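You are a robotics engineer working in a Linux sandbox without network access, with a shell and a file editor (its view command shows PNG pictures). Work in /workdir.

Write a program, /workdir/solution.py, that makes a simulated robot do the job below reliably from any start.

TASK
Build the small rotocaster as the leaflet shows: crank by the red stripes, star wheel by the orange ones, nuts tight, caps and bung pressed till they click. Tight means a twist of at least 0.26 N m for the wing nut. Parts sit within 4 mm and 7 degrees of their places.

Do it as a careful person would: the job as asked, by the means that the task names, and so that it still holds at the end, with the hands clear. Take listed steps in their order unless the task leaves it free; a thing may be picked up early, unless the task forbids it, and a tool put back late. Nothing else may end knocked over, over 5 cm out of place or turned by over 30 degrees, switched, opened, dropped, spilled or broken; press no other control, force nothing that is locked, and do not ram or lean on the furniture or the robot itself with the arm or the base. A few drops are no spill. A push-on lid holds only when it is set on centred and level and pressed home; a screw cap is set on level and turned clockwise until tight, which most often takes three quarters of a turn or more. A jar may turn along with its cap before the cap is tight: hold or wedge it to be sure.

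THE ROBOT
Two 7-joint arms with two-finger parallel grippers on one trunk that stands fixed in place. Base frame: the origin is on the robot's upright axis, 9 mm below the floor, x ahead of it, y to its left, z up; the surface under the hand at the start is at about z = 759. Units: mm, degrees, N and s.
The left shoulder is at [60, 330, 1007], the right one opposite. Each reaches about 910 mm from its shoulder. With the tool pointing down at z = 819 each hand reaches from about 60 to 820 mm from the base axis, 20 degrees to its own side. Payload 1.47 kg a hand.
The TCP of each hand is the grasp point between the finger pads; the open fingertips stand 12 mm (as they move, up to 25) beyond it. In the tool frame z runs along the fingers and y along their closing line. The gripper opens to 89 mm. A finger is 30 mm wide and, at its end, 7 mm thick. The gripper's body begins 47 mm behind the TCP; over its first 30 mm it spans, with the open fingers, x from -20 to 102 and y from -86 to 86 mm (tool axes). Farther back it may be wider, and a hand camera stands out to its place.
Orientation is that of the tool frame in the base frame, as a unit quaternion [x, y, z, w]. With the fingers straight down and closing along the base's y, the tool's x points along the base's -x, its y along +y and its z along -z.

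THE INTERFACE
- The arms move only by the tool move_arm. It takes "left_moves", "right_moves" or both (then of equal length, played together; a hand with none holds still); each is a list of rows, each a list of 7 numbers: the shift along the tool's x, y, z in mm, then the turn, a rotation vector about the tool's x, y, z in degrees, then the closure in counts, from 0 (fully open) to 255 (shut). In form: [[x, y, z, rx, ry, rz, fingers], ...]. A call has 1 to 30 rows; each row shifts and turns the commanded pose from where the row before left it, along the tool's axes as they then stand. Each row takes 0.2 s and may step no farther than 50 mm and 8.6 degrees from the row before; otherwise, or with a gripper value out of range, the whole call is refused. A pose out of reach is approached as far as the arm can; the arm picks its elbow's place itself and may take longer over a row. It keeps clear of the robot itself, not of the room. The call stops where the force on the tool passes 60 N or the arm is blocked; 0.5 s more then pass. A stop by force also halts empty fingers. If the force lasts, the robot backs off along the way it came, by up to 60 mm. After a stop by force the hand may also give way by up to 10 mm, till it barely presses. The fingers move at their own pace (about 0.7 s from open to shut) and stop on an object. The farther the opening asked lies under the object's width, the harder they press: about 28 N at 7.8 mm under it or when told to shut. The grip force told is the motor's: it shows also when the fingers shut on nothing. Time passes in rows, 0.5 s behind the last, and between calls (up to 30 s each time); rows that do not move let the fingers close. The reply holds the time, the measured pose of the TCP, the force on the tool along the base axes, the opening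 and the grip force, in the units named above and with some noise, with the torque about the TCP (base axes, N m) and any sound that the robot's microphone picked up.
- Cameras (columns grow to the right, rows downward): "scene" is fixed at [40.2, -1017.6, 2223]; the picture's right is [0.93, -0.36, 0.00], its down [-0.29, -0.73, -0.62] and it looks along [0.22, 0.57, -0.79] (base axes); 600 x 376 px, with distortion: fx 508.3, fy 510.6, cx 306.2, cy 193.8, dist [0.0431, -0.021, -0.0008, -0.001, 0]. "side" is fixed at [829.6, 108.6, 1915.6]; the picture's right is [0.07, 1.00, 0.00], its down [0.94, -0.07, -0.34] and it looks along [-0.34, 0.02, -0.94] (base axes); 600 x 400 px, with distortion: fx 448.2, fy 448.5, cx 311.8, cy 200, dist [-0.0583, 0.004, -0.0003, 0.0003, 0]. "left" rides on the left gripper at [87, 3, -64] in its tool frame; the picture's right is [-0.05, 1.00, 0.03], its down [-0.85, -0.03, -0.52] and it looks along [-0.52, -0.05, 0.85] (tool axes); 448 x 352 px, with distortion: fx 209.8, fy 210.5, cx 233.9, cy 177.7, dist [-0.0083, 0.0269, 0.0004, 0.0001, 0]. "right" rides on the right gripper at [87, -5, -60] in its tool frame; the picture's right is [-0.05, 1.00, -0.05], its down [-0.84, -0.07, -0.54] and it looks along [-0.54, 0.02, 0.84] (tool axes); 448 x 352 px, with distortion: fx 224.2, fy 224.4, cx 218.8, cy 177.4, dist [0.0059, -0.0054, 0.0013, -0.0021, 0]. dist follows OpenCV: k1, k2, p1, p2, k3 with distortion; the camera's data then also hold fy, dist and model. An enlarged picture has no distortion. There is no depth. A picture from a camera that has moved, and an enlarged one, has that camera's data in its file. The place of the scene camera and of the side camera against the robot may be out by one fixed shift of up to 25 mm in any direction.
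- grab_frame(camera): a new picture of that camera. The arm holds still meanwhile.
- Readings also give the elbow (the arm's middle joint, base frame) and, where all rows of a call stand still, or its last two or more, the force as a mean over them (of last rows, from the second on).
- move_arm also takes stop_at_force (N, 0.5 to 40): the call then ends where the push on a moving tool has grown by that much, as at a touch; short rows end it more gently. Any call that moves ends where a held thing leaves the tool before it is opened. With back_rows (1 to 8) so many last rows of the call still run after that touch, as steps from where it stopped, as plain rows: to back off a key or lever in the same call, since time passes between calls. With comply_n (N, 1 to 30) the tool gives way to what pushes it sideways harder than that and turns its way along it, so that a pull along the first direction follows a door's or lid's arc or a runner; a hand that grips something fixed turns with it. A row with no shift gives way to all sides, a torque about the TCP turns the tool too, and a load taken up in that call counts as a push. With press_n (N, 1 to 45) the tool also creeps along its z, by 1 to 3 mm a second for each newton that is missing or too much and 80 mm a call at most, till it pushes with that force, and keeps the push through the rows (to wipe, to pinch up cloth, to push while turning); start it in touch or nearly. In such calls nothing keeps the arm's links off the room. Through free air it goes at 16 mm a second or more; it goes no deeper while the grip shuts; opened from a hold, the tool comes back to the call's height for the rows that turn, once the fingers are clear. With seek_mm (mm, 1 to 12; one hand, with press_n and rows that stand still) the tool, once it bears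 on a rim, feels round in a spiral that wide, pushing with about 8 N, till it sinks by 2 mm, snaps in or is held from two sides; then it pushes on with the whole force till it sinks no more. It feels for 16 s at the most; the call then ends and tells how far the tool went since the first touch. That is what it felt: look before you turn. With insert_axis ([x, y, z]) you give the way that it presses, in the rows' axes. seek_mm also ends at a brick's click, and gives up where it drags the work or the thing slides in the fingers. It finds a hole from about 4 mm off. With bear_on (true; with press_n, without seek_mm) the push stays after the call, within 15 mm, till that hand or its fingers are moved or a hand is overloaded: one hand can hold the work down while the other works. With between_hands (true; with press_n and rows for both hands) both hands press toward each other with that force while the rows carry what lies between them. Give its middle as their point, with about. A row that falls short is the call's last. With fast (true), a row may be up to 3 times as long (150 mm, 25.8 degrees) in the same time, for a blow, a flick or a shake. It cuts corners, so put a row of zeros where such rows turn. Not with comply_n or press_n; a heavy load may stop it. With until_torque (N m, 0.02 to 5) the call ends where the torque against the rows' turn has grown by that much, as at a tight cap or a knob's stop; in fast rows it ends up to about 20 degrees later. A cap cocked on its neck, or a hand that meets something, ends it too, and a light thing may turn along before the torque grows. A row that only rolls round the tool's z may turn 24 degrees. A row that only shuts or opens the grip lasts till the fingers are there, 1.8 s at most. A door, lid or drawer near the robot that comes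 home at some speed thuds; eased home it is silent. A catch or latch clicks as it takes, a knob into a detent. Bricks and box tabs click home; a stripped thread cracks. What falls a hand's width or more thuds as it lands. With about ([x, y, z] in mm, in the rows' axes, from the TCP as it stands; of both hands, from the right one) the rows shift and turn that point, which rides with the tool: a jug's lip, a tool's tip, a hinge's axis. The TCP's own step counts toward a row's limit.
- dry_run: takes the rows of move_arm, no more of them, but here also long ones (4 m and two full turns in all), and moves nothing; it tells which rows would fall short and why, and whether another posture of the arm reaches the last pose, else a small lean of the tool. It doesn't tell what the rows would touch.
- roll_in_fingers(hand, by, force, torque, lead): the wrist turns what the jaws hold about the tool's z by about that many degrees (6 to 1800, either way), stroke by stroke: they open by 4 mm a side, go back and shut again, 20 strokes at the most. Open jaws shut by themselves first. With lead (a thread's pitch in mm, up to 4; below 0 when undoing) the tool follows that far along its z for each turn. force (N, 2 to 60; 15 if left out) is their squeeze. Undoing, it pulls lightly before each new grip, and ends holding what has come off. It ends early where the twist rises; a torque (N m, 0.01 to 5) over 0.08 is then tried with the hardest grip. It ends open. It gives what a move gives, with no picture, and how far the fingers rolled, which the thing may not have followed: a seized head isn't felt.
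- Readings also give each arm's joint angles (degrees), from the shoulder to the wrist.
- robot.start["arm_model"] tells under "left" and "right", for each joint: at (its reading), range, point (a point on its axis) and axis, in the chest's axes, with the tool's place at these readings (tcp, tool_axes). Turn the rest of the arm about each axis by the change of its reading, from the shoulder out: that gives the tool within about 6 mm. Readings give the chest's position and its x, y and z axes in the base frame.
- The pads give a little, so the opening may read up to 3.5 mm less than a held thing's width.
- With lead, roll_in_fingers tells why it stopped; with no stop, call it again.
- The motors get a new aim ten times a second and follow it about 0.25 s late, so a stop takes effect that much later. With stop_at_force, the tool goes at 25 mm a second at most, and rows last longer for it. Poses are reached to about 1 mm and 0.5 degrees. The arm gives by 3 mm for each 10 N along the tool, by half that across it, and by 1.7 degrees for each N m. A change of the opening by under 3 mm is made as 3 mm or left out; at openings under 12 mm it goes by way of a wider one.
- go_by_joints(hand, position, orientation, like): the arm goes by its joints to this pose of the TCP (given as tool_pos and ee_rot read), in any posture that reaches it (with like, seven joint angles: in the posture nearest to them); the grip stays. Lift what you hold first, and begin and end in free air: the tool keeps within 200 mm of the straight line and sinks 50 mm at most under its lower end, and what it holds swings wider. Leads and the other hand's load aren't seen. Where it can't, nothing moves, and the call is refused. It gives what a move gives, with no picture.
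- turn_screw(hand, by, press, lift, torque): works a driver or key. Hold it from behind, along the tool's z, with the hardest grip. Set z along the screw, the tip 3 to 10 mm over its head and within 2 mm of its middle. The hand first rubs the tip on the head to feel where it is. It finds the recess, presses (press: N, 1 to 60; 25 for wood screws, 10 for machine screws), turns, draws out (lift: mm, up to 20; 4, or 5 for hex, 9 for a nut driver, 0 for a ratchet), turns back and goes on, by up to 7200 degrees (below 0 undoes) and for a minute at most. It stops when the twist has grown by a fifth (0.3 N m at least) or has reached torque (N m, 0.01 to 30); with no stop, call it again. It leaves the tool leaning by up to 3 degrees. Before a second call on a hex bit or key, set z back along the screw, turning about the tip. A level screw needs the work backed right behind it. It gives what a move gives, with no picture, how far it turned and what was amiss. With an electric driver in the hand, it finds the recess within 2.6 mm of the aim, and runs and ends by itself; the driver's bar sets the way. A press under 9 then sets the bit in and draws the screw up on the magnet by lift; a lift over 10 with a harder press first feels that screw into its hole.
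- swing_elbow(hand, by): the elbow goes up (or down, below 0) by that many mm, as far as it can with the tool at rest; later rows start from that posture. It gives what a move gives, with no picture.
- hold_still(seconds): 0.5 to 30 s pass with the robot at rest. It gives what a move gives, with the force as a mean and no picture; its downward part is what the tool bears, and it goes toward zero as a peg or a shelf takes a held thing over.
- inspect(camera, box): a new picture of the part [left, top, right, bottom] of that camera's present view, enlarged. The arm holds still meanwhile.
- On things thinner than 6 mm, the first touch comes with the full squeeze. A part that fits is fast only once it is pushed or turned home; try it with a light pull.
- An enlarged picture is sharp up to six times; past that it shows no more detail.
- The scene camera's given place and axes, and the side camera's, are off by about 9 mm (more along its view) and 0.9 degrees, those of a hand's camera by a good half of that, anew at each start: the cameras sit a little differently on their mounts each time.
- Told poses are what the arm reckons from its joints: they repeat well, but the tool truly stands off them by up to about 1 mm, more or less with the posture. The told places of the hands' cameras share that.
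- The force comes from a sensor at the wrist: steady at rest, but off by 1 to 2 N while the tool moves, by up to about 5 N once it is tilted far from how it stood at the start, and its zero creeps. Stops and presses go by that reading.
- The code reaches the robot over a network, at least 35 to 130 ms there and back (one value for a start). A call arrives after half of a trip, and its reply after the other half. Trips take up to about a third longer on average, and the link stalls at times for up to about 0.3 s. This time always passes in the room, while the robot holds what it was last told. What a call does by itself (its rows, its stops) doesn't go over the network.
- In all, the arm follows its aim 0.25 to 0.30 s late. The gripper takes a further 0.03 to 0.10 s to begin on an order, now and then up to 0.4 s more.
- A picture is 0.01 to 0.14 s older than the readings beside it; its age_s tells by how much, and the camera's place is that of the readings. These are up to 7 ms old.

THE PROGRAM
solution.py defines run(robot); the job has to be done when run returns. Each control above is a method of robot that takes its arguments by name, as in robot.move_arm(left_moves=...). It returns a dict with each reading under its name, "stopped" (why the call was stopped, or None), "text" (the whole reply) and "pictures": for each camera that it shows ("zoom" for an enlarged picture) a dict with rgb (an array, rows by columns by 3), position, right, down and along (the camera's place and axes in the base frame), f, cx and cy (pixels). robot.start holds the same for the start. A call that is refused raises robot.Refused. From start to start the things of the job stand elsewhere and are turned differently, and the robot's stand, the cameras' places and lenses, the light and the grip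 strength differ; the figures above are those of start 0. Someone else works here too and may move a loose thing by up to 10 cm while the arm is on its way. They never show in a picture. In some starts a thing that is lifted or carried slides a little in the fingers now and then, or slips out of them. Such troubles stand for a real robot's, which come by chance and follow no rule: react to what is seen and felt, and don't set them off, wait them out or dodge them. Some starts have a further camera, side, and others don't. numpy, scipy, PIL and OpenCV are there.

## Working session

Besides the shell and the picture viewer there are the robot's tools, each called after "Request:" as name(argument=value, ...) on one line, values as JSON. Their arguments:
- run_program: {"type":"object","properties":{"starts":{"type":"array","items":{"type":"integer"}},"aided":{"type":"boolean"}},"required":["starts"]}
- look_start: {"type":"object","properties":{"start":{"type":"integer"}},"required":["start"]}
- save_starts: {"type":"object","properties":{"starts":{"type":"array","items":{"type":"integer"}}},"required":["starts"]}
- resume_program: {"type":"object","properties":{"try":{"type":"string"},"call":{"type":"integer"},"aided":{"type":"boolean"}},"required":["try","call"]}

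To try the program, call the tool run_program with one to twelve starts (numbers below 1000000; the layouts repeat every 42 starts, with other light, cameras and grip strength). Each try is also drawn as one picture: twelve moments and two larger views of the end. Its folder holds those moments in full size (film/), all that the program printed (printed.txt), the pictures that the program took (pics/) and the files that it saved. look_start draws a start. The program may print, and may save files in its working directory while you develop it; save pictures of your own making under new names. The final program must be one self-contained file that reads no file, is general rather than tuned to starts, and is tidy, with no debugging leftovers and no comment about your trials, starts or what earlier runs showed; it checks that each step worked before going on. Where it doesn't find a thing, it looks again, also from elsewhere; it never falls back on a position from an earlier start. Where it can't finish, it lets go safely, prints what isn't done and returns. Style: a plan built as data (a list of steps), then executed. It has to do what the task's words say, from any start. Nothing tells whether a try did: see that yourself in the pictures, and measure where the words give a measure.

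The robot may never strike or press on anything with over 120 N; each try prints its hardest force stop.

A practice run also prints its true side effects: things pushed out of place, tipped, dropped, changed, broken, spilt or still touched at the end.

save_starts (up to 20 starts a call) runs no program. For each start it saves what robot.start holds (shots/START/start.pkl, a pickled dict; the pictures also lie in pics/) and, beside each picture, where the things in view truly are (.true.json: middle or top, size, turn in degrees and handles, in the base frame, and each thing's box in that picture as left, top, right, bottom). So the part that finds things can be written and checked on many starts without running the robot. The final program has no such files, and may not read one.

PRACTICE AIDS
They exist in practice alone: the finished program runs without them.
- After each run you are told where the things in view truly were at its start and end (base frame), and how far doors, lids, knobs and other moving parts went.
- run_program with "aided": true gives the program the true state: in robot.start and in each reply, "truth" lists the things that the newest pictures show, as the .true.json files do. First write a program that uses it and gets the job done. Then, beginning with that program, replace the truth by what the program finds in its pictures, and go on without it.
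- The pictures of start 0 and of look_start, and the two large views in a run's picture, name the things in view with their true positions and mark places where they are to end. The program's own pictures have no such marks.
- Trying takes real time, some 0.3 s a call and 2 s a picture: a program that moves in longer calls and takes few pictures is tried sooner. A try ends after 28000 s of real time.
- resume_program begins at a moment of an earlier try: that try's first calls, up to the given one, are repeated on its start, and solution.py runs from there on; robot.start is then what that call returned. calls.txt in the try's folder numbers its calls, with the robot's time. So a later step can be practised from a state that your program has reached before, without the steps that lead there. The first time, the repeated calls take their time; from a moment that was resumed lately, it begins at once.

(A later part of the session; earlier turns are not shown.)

```bash
cd /workdir && ls && wc -l src/*.py && cat src/hh_finishing.py && cat src/i_plan.py
```

```text
dev
pics
runs
shots
solution.py
src
start0
   233 src/a_geometry.py
   101 src/b_parts.py
   199 src/c_vision.py
   204 src/cc_spotting.py
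   296 src/d_arm.py
   171 src/e_bench.py
   304 src/f_survey.py
   195 src/g_planning.py
   243 src/h_handling.py
   129 src/hh_finishing.py
    93 src/i_plan.py
  2168 total
# ---------------------------------------------------------------------------
# Making parts fast, and checking them
# ---------------------------------------------------------------------------

TIGHT, THREAD_PITCH, WINGS_FREE = 0.26, 2.0, 50


def offset_from_place(thing, host_pose, T):
    """How a thing at T is shifted and turned off its place; a round one may be turned about its axis."""
    miss = min((twist_between(host_pose @ thing.place, U) for U in alike(thing, T)), key=np.linalg.norm)
    if thing.name in ("wing nut", "bung", "peg"):
        miss[3:] = np.degrees(np.cross(Z, T[:3, 2]))
    return miss


def check(bench, step):
    """Looks from where the hand is whether the part sits in its place; returns how far short of it it is."""
    thing, host = bench.placed[step.label], bench.placed[step.host]
    view, screens = bench.active.look(thing.corners, 1.8), bench.screens(thing)
    spread = np.repeat([1.5, min(80 / thing.shape.radius, 2)], 3)
    fits = [fit(thing.shape, T, [view], spread, screens, 5) for T in (host.pose @ thing.place, thing.pose)]
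    borne = [support(thing.shape, T, [view], screens) for T in fits]
    thing.pose = fits[int(borne[1] > borne[0] + 0.15)]
    miss = offset_from_place(thing, host_in(bench, view, host, thing.place), thing.pose)
    if max(borne) < SEEN or np.linalg.norm(miss[:3]) > 4 or np.linalg.norm(miss[3:]) > 5:
        seen = examine(bench, thing) > CREDIBLE
        miss = offset_from_place(thing, host.pose, thing.pose)
        if not seen or np.linalg.norm(miss[:3]) > 5 or np.linalg.norm(miss[3:]) > 6.5:
            thing.host, thing.astray = None, not seen
            del bench.placed[step.label]
            raise Trouble(f"the {thing.name} doesn't sit in its place")
    play = np.array(step.play)
    thing.pose = host.pose @ shifted(thing.place, np.clip(miss[:3] @ host.pose[:3, :3], -play, play))
    return -miss[:3] @ host.pose[:3, :3] @ step.way


def release(bench, step):
    if bench.active.load:
        let_go(bench, bench.active)
        check(bench, step)


def press_home(bench, step):
    """Presses on the part with the shut fingers till it clicks."""
    clicked = bench.active.load and "snap" in bench.active.heard
    release(bench, step)
    if clicked:
        return
    thing = bench.placed[step.label]
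    top, poses = carry(thing.pose, Z * thing.shape.vertices[:, 2].max()), []
    for yaw, lean, axis in itertools.product(range(0, 360, 90), (0, -10, 10, -20, 20), (X, Y)):
        R = tool_axes(heading(thing.pose[:3, 0]) + yaw) @ turn(axis * lean)
        tip = [*-np.sign(R[2, :2].round(2)) * (14, 6), tip_reach(0)]
        poses.append(pose(top - R @ tip, R))
    arm, T = easiest(bench, poses, 0, thing)
    arm.set_gap(0)
    bench.travel(arm, bench.over(arm, T, 20))
    arm.grip(0)
    arm.settle(shifted(T, Z * 8), Z * 20, -Z)
    arm.tare()
    arm.heard = ""
    arm.advance(-Z, 13, 4, 1.5)
    for force, rock in [(12, 0), (20, 0), (28, 0), (36, 0), (45, 0), (45, 1.5), (45, 3)]:
        if "snap" not in arm.heard:
            arm.press(-Z, force, [shifted(arm.yielded(-Z), rock * aside) for aside in (X, Y, -X, -Y, 0 * Z)])
    arm.ease(-Z)
    arm.move(shifted(arm.aim, Z * 15), stride=5)
    arm.set_gap(60)
    withdraw(bench, arm)
    check(bench, step)
    if "snap" not in arm.heard:
        bench.placed.pop(step.label).host = None
        raise Trouble(f"the {thing.name} didn't click")


def push_home(bench, step):
    release(bench, step)


def twist(arm, centre, by, pace, force, **options):
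    """Turns the hand clockwise about the upright line through the centre; True if it was stopped."""
    while abs(by) > 0.5:
        count = min(int(np.ceil(abs(by) / pace)), 28)
        turns = np.linspace(0, np.clip(by, -pace * count, pace * count), count + 1)[1:]
        path = [pose(centre, turn(-Z * a)) @ shifted(arm.aim, -centre) for a in turns]
        if arm.press(-Z, force, path, 1, **options):
            return True
        by -= turns[-1]
    return False


def take_back(arm, centre, width):
    """Lets go of the wings, and takes them again half a turn back."""
    here = pose([*centre[:2], arm.tool[2, 3]], tool_axes(yaw_and_lean(arm.tool)[0]))
    arm.move(arm.tool, stride=3)
    arm.grip(WINGS_FREE)
    arm.move(*[shifted(here, Z) @ pose(R=turn(-Z * by)) for by in (0, 90, 180)])
    arm.move(here @ pose(R=turn(-Z * 180)))
    arm.tare()
    arm.grip(0)
    if not width / 2 < arm.gap < width + 2:
        raise Trouble("the fingers missed the nut's wings")


def screw_down(bench, step):
    arm, nut = bench.active, bench.placed[step.label]
    centre, width, arm.load = (arm.tool @ arm.hold)[:3, 3], arm.gap, None
    bottom = arm.tool[2, 3] - centre[2] + (nut.host.pose @ nut.place)[2, 3]
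    twist(arm, centre, arm.room_to_roll()[0], 8, 2)
    for _ in range(16):
        print("left", arm.tool[2, 3] - bottom)
        pace = 8 if arm.tool[2, 3] - bottom > 2.5 else 3
        if twist(arm, centre, arm.room_to_roll()[1], pace, 4, until_torque=0.1):
            for _ in range(30):
                if abs(arm.read("moment")[2]) > 0.36:
                    break
                twist(arm, centre, 1.5, 0.5, 4)
            else:
                continue
            break
        take_back(arm, centre, width)
    arm.grip(WINGS_FREE)
    withdraw(bench, arm)


# How a part is made fast, how hard it is nudged into its place before, and how proud of that it may stand then.
Finish = collections.namedtuple("Finish", "action nudge proud")
FINISHES = {"set": Finish(release, 7, 2), "click": Finish(press_home, 6, 3.8),
            "push": Finish(push_home, 7, 2.5), "screw": Finish(screw_down, 4, 11)}
# ---------------------------------------------------------------------------
# The build, in the leaflet's order
# ---------------------------------------------------------------------------

# A part goes to the pose `at` within its host. It goes in along `way` (in the host's axes), and first
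# meets the host `depth` mm short of its place. `finish` tells how it is made fast, and `play` how far
# it is free to shift in its place along the host's axes.
Step = collections.namedtuple("Step", "label part host at depth finish play way", defaults=("set", (0.5, 0.5, 0), -Z))
ACROSS = turn(Z * 90)
ALONG_X, ALONG_Y = (3, 0.5, 0), (0.5, 3, 0)
ATTEMPTS = 7


def make_plan(upright_cap, frame_cap):
    return [
        Step("peg", "peg", "board", pose((22, 0, 7)), 14),
        Step("orange-side rest", "rest", "board", pose((0, -68.1, 9)), 12),
        Step("plain-side rest", "rest", "board", pose((0, 68.1, 9)), 12),
        Step("red-side upright", "upright", "board", pose((130.1, 0, 9), ACROSS), 34),
        Step("plain-side upright", "upright", "board", pose((-130.1, 0, 9), ACROSS), 34),
        Step("outer frame", "outer frame", "board", pose((0, 0, 127.8)), 12, "set", ALONG_X),
        Step("inner frame", "inner frame", "outer frame", pose(), 12, "set", ALONG_Y),
        Step("red-side upright's cap", upright_cap, "red-side upright", pose((0, 0, 134.5)), 7.5, "click", ALONG_Y),
        Step("plain-side upright's cap", upright_cap, "plain-side upright", pose((0, 0, 134.5)), 7.5, "click", ALONG_Y),
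        Step("orange-side frame cap", frame_cap, "outer frame", pose((0, -78.1, 14.8)), 8, "click", ALONG_Y),
        Step("plain-side frame cap", frame_cap, "outer frame", pose((0, 78.1, 14.8)), 8, "click", ALONG_Y),
        Step("crank", "crank", "outer frame", pose((143, 0, 18)), 18, "push", ALONG_X, -X),
        Step("star wheel", "star wheel", "inner frame", pose((0, -98, 18)), 18, "push", ALONG_Y, Y),
        Step("lower mould", "lower mould", "inner frame", pose((0, 0, 6)), 8),
        Step("upper mould", "upper mould", "lower mould", pose((0, 0, 21.8)), 6),
        Step("batten", "batten", "inner frame", pose((0, 0, 49.6)), 19),
        Step("first wing nut", "wing nut", "inner frame", pose((50.2, 0, 59.6)), 9, "screw"),
        Step("second wing nut", "wing nut", "inner frame", pose((-50.2, 0, 59.6)), 9, "screw"),
        Step("bung", "bung", "upper mould", pose((0, 0, 21.8)), 16, "click"),
    ]


def recover(bench):
    """After trouble, brings the working hand into free air, empty."""
    arm = bench.active
    if arm:
        withdraw(bench, arm)
        if arm.load:
            put_aside(bench, arm)


def catch_up(bench, step):
    """Finds again whatever is no longer where it was."""
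    if bench.doubted:
        find_build(bench)
        bench.doubted = False
    for thing in [thing for thing in bench.things if thing.astray]:
        bench.things.remove(thing)
        search(bench, thing.name, near=thing.middle)
    if step.label not in bench.placed and all(part.host for part in bench.named(step.part)):
        search(bench, step.part)


def carry_out(bench, step):
    """Does one step, trying afresh after trouble; True if it is done."""
    for attempt in range(ATTEMPTS):
        try:
            if attempt:
                recover(bench)
            catch_up(bench, step)
            if step.label not in bench.placed:
                insert(bench, step, fetch(bench, step))
            FINISHES[step.finish].action(bench, step)
            return True
        except Trouble as trouble:
            print(f"{step.label}: {trouble}")
            bench.mishaps += [bench.active.tool] if bench.active else []
    return False


def run(robot):
    bench, undone = Bench(robot), None
    try:
        survey(bench)
        undone = make_plan(*read_leaflet(bench))
        while undone and carry_out(bench, undone[0]):
            del undone[0]
    except Trouble as trouble:
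        print(trouble)
    for _ in range(3):
        with contextlib.suppress(Trouble):
            if bench.active:
                recover(bench)
                bench.park(bench.active)
    if undone is None:
        print("Not done: nothing is built.")
    else:
        print("Not done: " + ", ".join(step.label for step in undone) if undone else "The rotocaster is built.")
```

```bash
cd /workdir && cat dev/x3.py && cat dev/log.py && cat dev/build.py && cat dev/lg.sh && ls runs* 2>/dev/null | tail -30
```

```text
def screw_down(b, step):
    arm, nut = b.active, b.placed[step.label]
    centre, width, arm.load = (arm.tool @ arm.hold)[:3, 3], arm.gap, None
    bottom = arm.tool[2, 3] - centre[2] + (nut.host.pose @ nut.place)[2, 3]
    def say(tag): _log(tag,arm.tool[2,3]-bottom,round(yaw_and_lean(arm.tool)[0],1),arm.force.round(1),arm.read('moment')[2],arm.gap)
    for k in range(14):
        st=twist(arm, centre, arm.room_to_roll()[1], 8 if arm.tool[2,3]-bottom>1.5 else 3, 4, until_torque=0.1); say(' X turn')
        if st: break
        take_back(arm, centre, width); say(' X regrip')
    for k in range(22):
        twist(arm, centre, 2 if k<12 else 5, 1, 4); say(' X step')
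        if abs(arm.read('moment')[2])>1.5 or arm.gap>12: break
    raise RuntimeError('done')
FINISHES['screw']=Finish(screw_down,4,11)
import pickle,time as _t,traceback as _tb,os as _os,re as _re,builtins as _bi
_T0=_t.time(); _V=[]; _S=[]; _N=[0]
def _log(*a):
    with open('log.txt','a') as f: _bi.print(f'[{_t.time()-_T0:.0f}s c{_N[0]} p{len(_V)}]',*[round(float(x),2) if isinstance(x,(float,np.floating)) else x for x in a],file=f)
def print(*a): _log('PRINT',*a); _bi.print(f'c{_N[0]}',*a)
np.set_printoptions(precision=2,suppress=True,linewidth=200)
class _Robot:
    def __init__(s,r,start): s.r=r; s.start=start; s.Refused=r.Refused
    def __getattr__(s,n):
        def f(**k):
            if _os.path.exists('/workdir/STOP') or _t.time()-_T0>_LIMIT: raise RuntimeError('stopped')
            try: o=getattr(s.r,n)(**k)
            except s.Refused as e: _log(' REFUSED',n,str(e)[:200]); raise
            _N[0]+=1
            with open('texts.txt','a') as g: _bi.print(_N[0],n,{a:b for a,b in k.items() if 'moves' not in a},'\n',o['text'],file=g)
            if n in('grab_frame','inspect'): return o
            side=k.get('hand') or ('left' if 'left_moves' in k else 'right')
            known=('left_','right_','chest','clock','text','pictures','stopped','left joints','right joints','truth')
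            extra={a:str(v)[:170] for a,v in o.items() if not a.startswith(known)}
            opt={a:b for a,b in k.items() if 'moves' not in a and a not in('hand','insert_axis','position','like','orientation','about')}
            if o.get('stopped') or extra or 'press_n' in opt or 'until_torque' in opt or n!='move_arm':
                _log('  ',n[:4],side[0],opt,'->',(o.get('stopped') or '')[:110],extra or '',np.array(o[side+'_tool_pos']),'F',np.array(o[side+'_contact_force']),'M',np.array(o[side+'_moment']),'g',o[side+'_finger_gap'])
            return o
        return f
_pic=Arm.picture
def _picture(self,window=None):
    v=_pic(self,window); v.number=len(_V)
    _V.append(dict(name='wide' if window is None else 'zoom',side=self.side,K=v.K,rgb=v.rgb.round().clip(0,255).astype(np.uint8),carrier=v.carrier,mount=self.told_mount,cal=self.mount,gap=self.gap,things=[(t.name,t.pose) for t in _B[0].things],hold=self.hold if self.load else None,fits=[]))
    return v
Arm.picture=_picture
def _note(tag,thing,T,U,view):
    d=_V[view.number]; d['fits'].append((thing.name,T,U)); p=carry(T,thing.shape.middle); R=view.carrier[:3,:3]
    _log('   '+tag,thing.name,((carry(U@inverse(T),p)-p)@R).round(1),(rotvec(U@inverse(T))@R).round(1),'sup',support(thing.shape,U,[view],_B[0].screens(thing)))
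def _wrap(name):
    def deco(g):
        f=globals()[name]; globals()[name]=lambda *a,**k: g(f,*a,**k)
    return deco
_look=Arm.look; _L=[None]
def _look2(self,*a): _L[0]=_look(self,*a); return _L[0]
Arm.look=_look2
@_wrap('sight')
def _(f,b,arm,t,*a):
    r=f(b,arm,t,*a); _note('sight',t,t.pose,r[0],_L[0]); return r
@_wrap('fit_in_hand')
def _(f,b,arm,v,*a):
    T=v.carrier@arm.hold
    try: return f(b,arm,v,*a)
    finally: _note('hand',arm.load,T,v.carrier@arm.hold,v)
@_wrap('host_in')
def _(f,b,v,host,place):
    U=f(b,v,host,place); _note('host',host,host.pose,U,v); return U
@_wrap('feel_in')
def _(f,*a):
    r=f(*a); _log('  SHORT',r); return r
@_wrap('take')
def _(f,b,t,p):
    _log(' take',t.name,p.arm.side,p.cost,[int(round(angle((T@inverse(p.hold))[:3,2],-Z))) for T in(p.start,p.goal)],'w',p.width,t.middle.round()); return f(b,t,p)
@_wrap('set_down')
def _(f,b,arm,T): _log(' set_down',T[:3,3].round()); return f(b,arm,T)
@_wrap('examine')
def _(f,b,t):
    T=t.pose; r=f(b,t); _log(' examine',t.name,r,t.middle.round(1),t.pose[2,:3])
    for d in _V[-3:]: d['fits'].append((t.name,T,t.pose))
    return r
@_wrap('candidates')
def _(f,b,n,v,th):
    r=f(b,n,v,th)
    if th or _S: _log(' cand',n,th,*[(round(float(s),2),T[:3,3].round().astype(int).tolist()) for s,T in r[:4]])
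    return r
@_wrap('check')
def _(f,b,step,*a):
    t=b.placed[step.label]; T=t.pose; n=len(_V)
    r=f(b,step,*a); rel=inverse(t.host.pose)@t.pose; _V[n]['fits'].append((t.name,T,t.pose))
    _log('  CHECK short',r,(rel[:3,3]-t.place[:3,3]).round(1),rotvec(rel@inverse(t.place)).round(1)); return r
@_wrap('carry_out')
def _(f,b,step):
    i=[s.label for s in make_plan('','')].index(step.label)
    if RESUME and i<_AT[0]: return True
    if step.label==UNTIL: raise RuntimeError('until')
    _AT[0]=i; _state(b,step.label); return f(b,step)
@_wrap('insert')
def _(f,b,step,p):
    f(b,step,p); _state(b)
@_wrap('recover')
def _(f,b):
    f(b); _state(b)
@_wrap('survey')
def _(f,b):
    if not RESUME: f(b); _log('surveyed',b.scale,b.table,missing(b))
@_wrap('read_leaflet')
def _(f,b):
    if not RESUME:
        b.caps=f(b); _log('leaflet',b.caps)
        leaf=b.named('leaflet')[0]; v=b.active.look(leaf.corners[:8],1.05); _V[-1]['name']='leaflet'
    return b.caps
@_wrap('blue_spread')
def _(f,*a):
    r=f(*a); _log(' blue',r); return r
_B=[None]; _AT=[0]
class _P(pickle.Pickler):
    def persistent_id(s,o):
        if isinstance(o,_Robot): return 'robot'
        if isinstance(o,Shape): return 'shape'
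        if isinstance(o,View): return 'view'
        if isinstance(o,type) and o.__name__ in('Bench','Arm','Thing'): return o.__name__
class _U(pickle.Unpickler):
    def persistent_load(s,i): return globals().get(i) if i[0].isupper() else None
def _state(b,label=''):
    import io,zlib; f=io.BytesIO(); sh,b.shapes=b.shapes,{}; _P(f).dump(b); b.shapes=sh
    _S.append(dict(label=label,step=_AT[0],bench=zlib.compress(f.getvalue(),1),scale=b.scale,table=b.table,call=_N[0],pic=len(_V)))
    _log('== STATE',label) if label else _log('  (state)')
def _thaw(s,fresh):
    import io,zlib; b=_U(io.BytesIO(zlib.decompress(s['bench']))).load()
    for t in b.things:
        t.shape=b.shape(t.name); t.__dict__={**Thing(t.name,t.shape,t.pose).__dict__,**t.__dict__}
    for a,o in zip(b.arms,fresh.arms): a.robot,a.lens=o.robot,o.lens; a.__dict__={**o.__dict__,**a.__dict__}
    b.__dict__={**fresh.__dict__,**b.__dict__}
    return b
_run=run; _init=Bench.__init__
def _init2(self,robot):
    _init(self,robot); _B[0]=self
    if RESUME:
        s=[s for s in pickle.load(open(f'/workdir/runs/{RESUME[0]}/states.pkl','rb')) if s['call']==RESUME[1]][-1]
        self.__dict__=_thaw(s,self).__dict__; _N[0]=s['call']; _AT[0]=s['step']
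Bench.__init__=_init2
RESUME=UNTIL=None; _LIMIT=3000
def run(robot):
    start=pickle.load(open(f'/workdir/runs/{RESUME[0]}/start.pkl','rb')) if RESUME else robot.start
    pickle.dump(dict(start),open('start.pkl','wb'))
    try: _run(_Robot(robot,start))
    except Exception: _log(_tb.format_exc()); print(_tb.format_exc()[-120:])
    finally:
        _state(_B[0],'end'); pickle.dump((_V,_S),open('data.pkl','wb')); pickle.dump(_S,open('states.pkl','wb')); print('real',round(_t.time()-_T0),'cpu',round(_t.process_time()),'pics',len(_V))
import glob,sys,os
os.chdir('/workdir')
def text(): return '\n\n'.join(open(f).read() for f in sorted(glob.glob('/workdir/src/*.py')))
if __name__=='__main__':
    t=text()
    open('dev/sol.py','w').write(t)
    open('dev/soldev.py','w').write(t+'\n\n'+open('dev/log.py').read())
    for f in sys.argv[1:]: t+='\n\n'+(f if '=' in f else open(f).read())
    open('solution.py','w').write(t)
#!/bin/bash
# lg.sh run from to   (labels, or call numbers)
f=/workdir/runs/$1/log.txt
if [[ $2 =~ ^[0-9]+$ ]]; then awk -v a=$2 -v b=${3:-99999} '{c=substr($2,2)+0; if(c>=a&&c<=b)print}' $f; else awk "/STATE $2/,/STATE ${3:-zzz}/" $f; fi | sed -E "s/stop_at_force/saf/; s/stopped in row ([0-9]+) \((left|right) hand\): the force on the tool changed[^[{]*/TOUCH /; s/ +/ /g; s/'//g; s/\[ /[/g; s/ \]/]/g; s/^\[[0-9]+s /[/; s/move //; s/ -> / /; s/(go_b .).*/\1/; s/press_n: ([0-9]+)[.0-9]*/p\1/; s/([ [-])0\./\1./g" | cut -c1-200
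008_start13
008_start2
008_start7
009_start0
009_start1
009_start13
009_start3
009_start4
009_start5
010_start1
010_start4
011_start4
012_start4
013_start0
013_start1
013_start5
014_start0
014_start1
014_start3
015_start0
015_start1
015_start3
016_start1
017_start1
017_start4
018_start0
018_start1
018_start3
019_start0
020_start0
```

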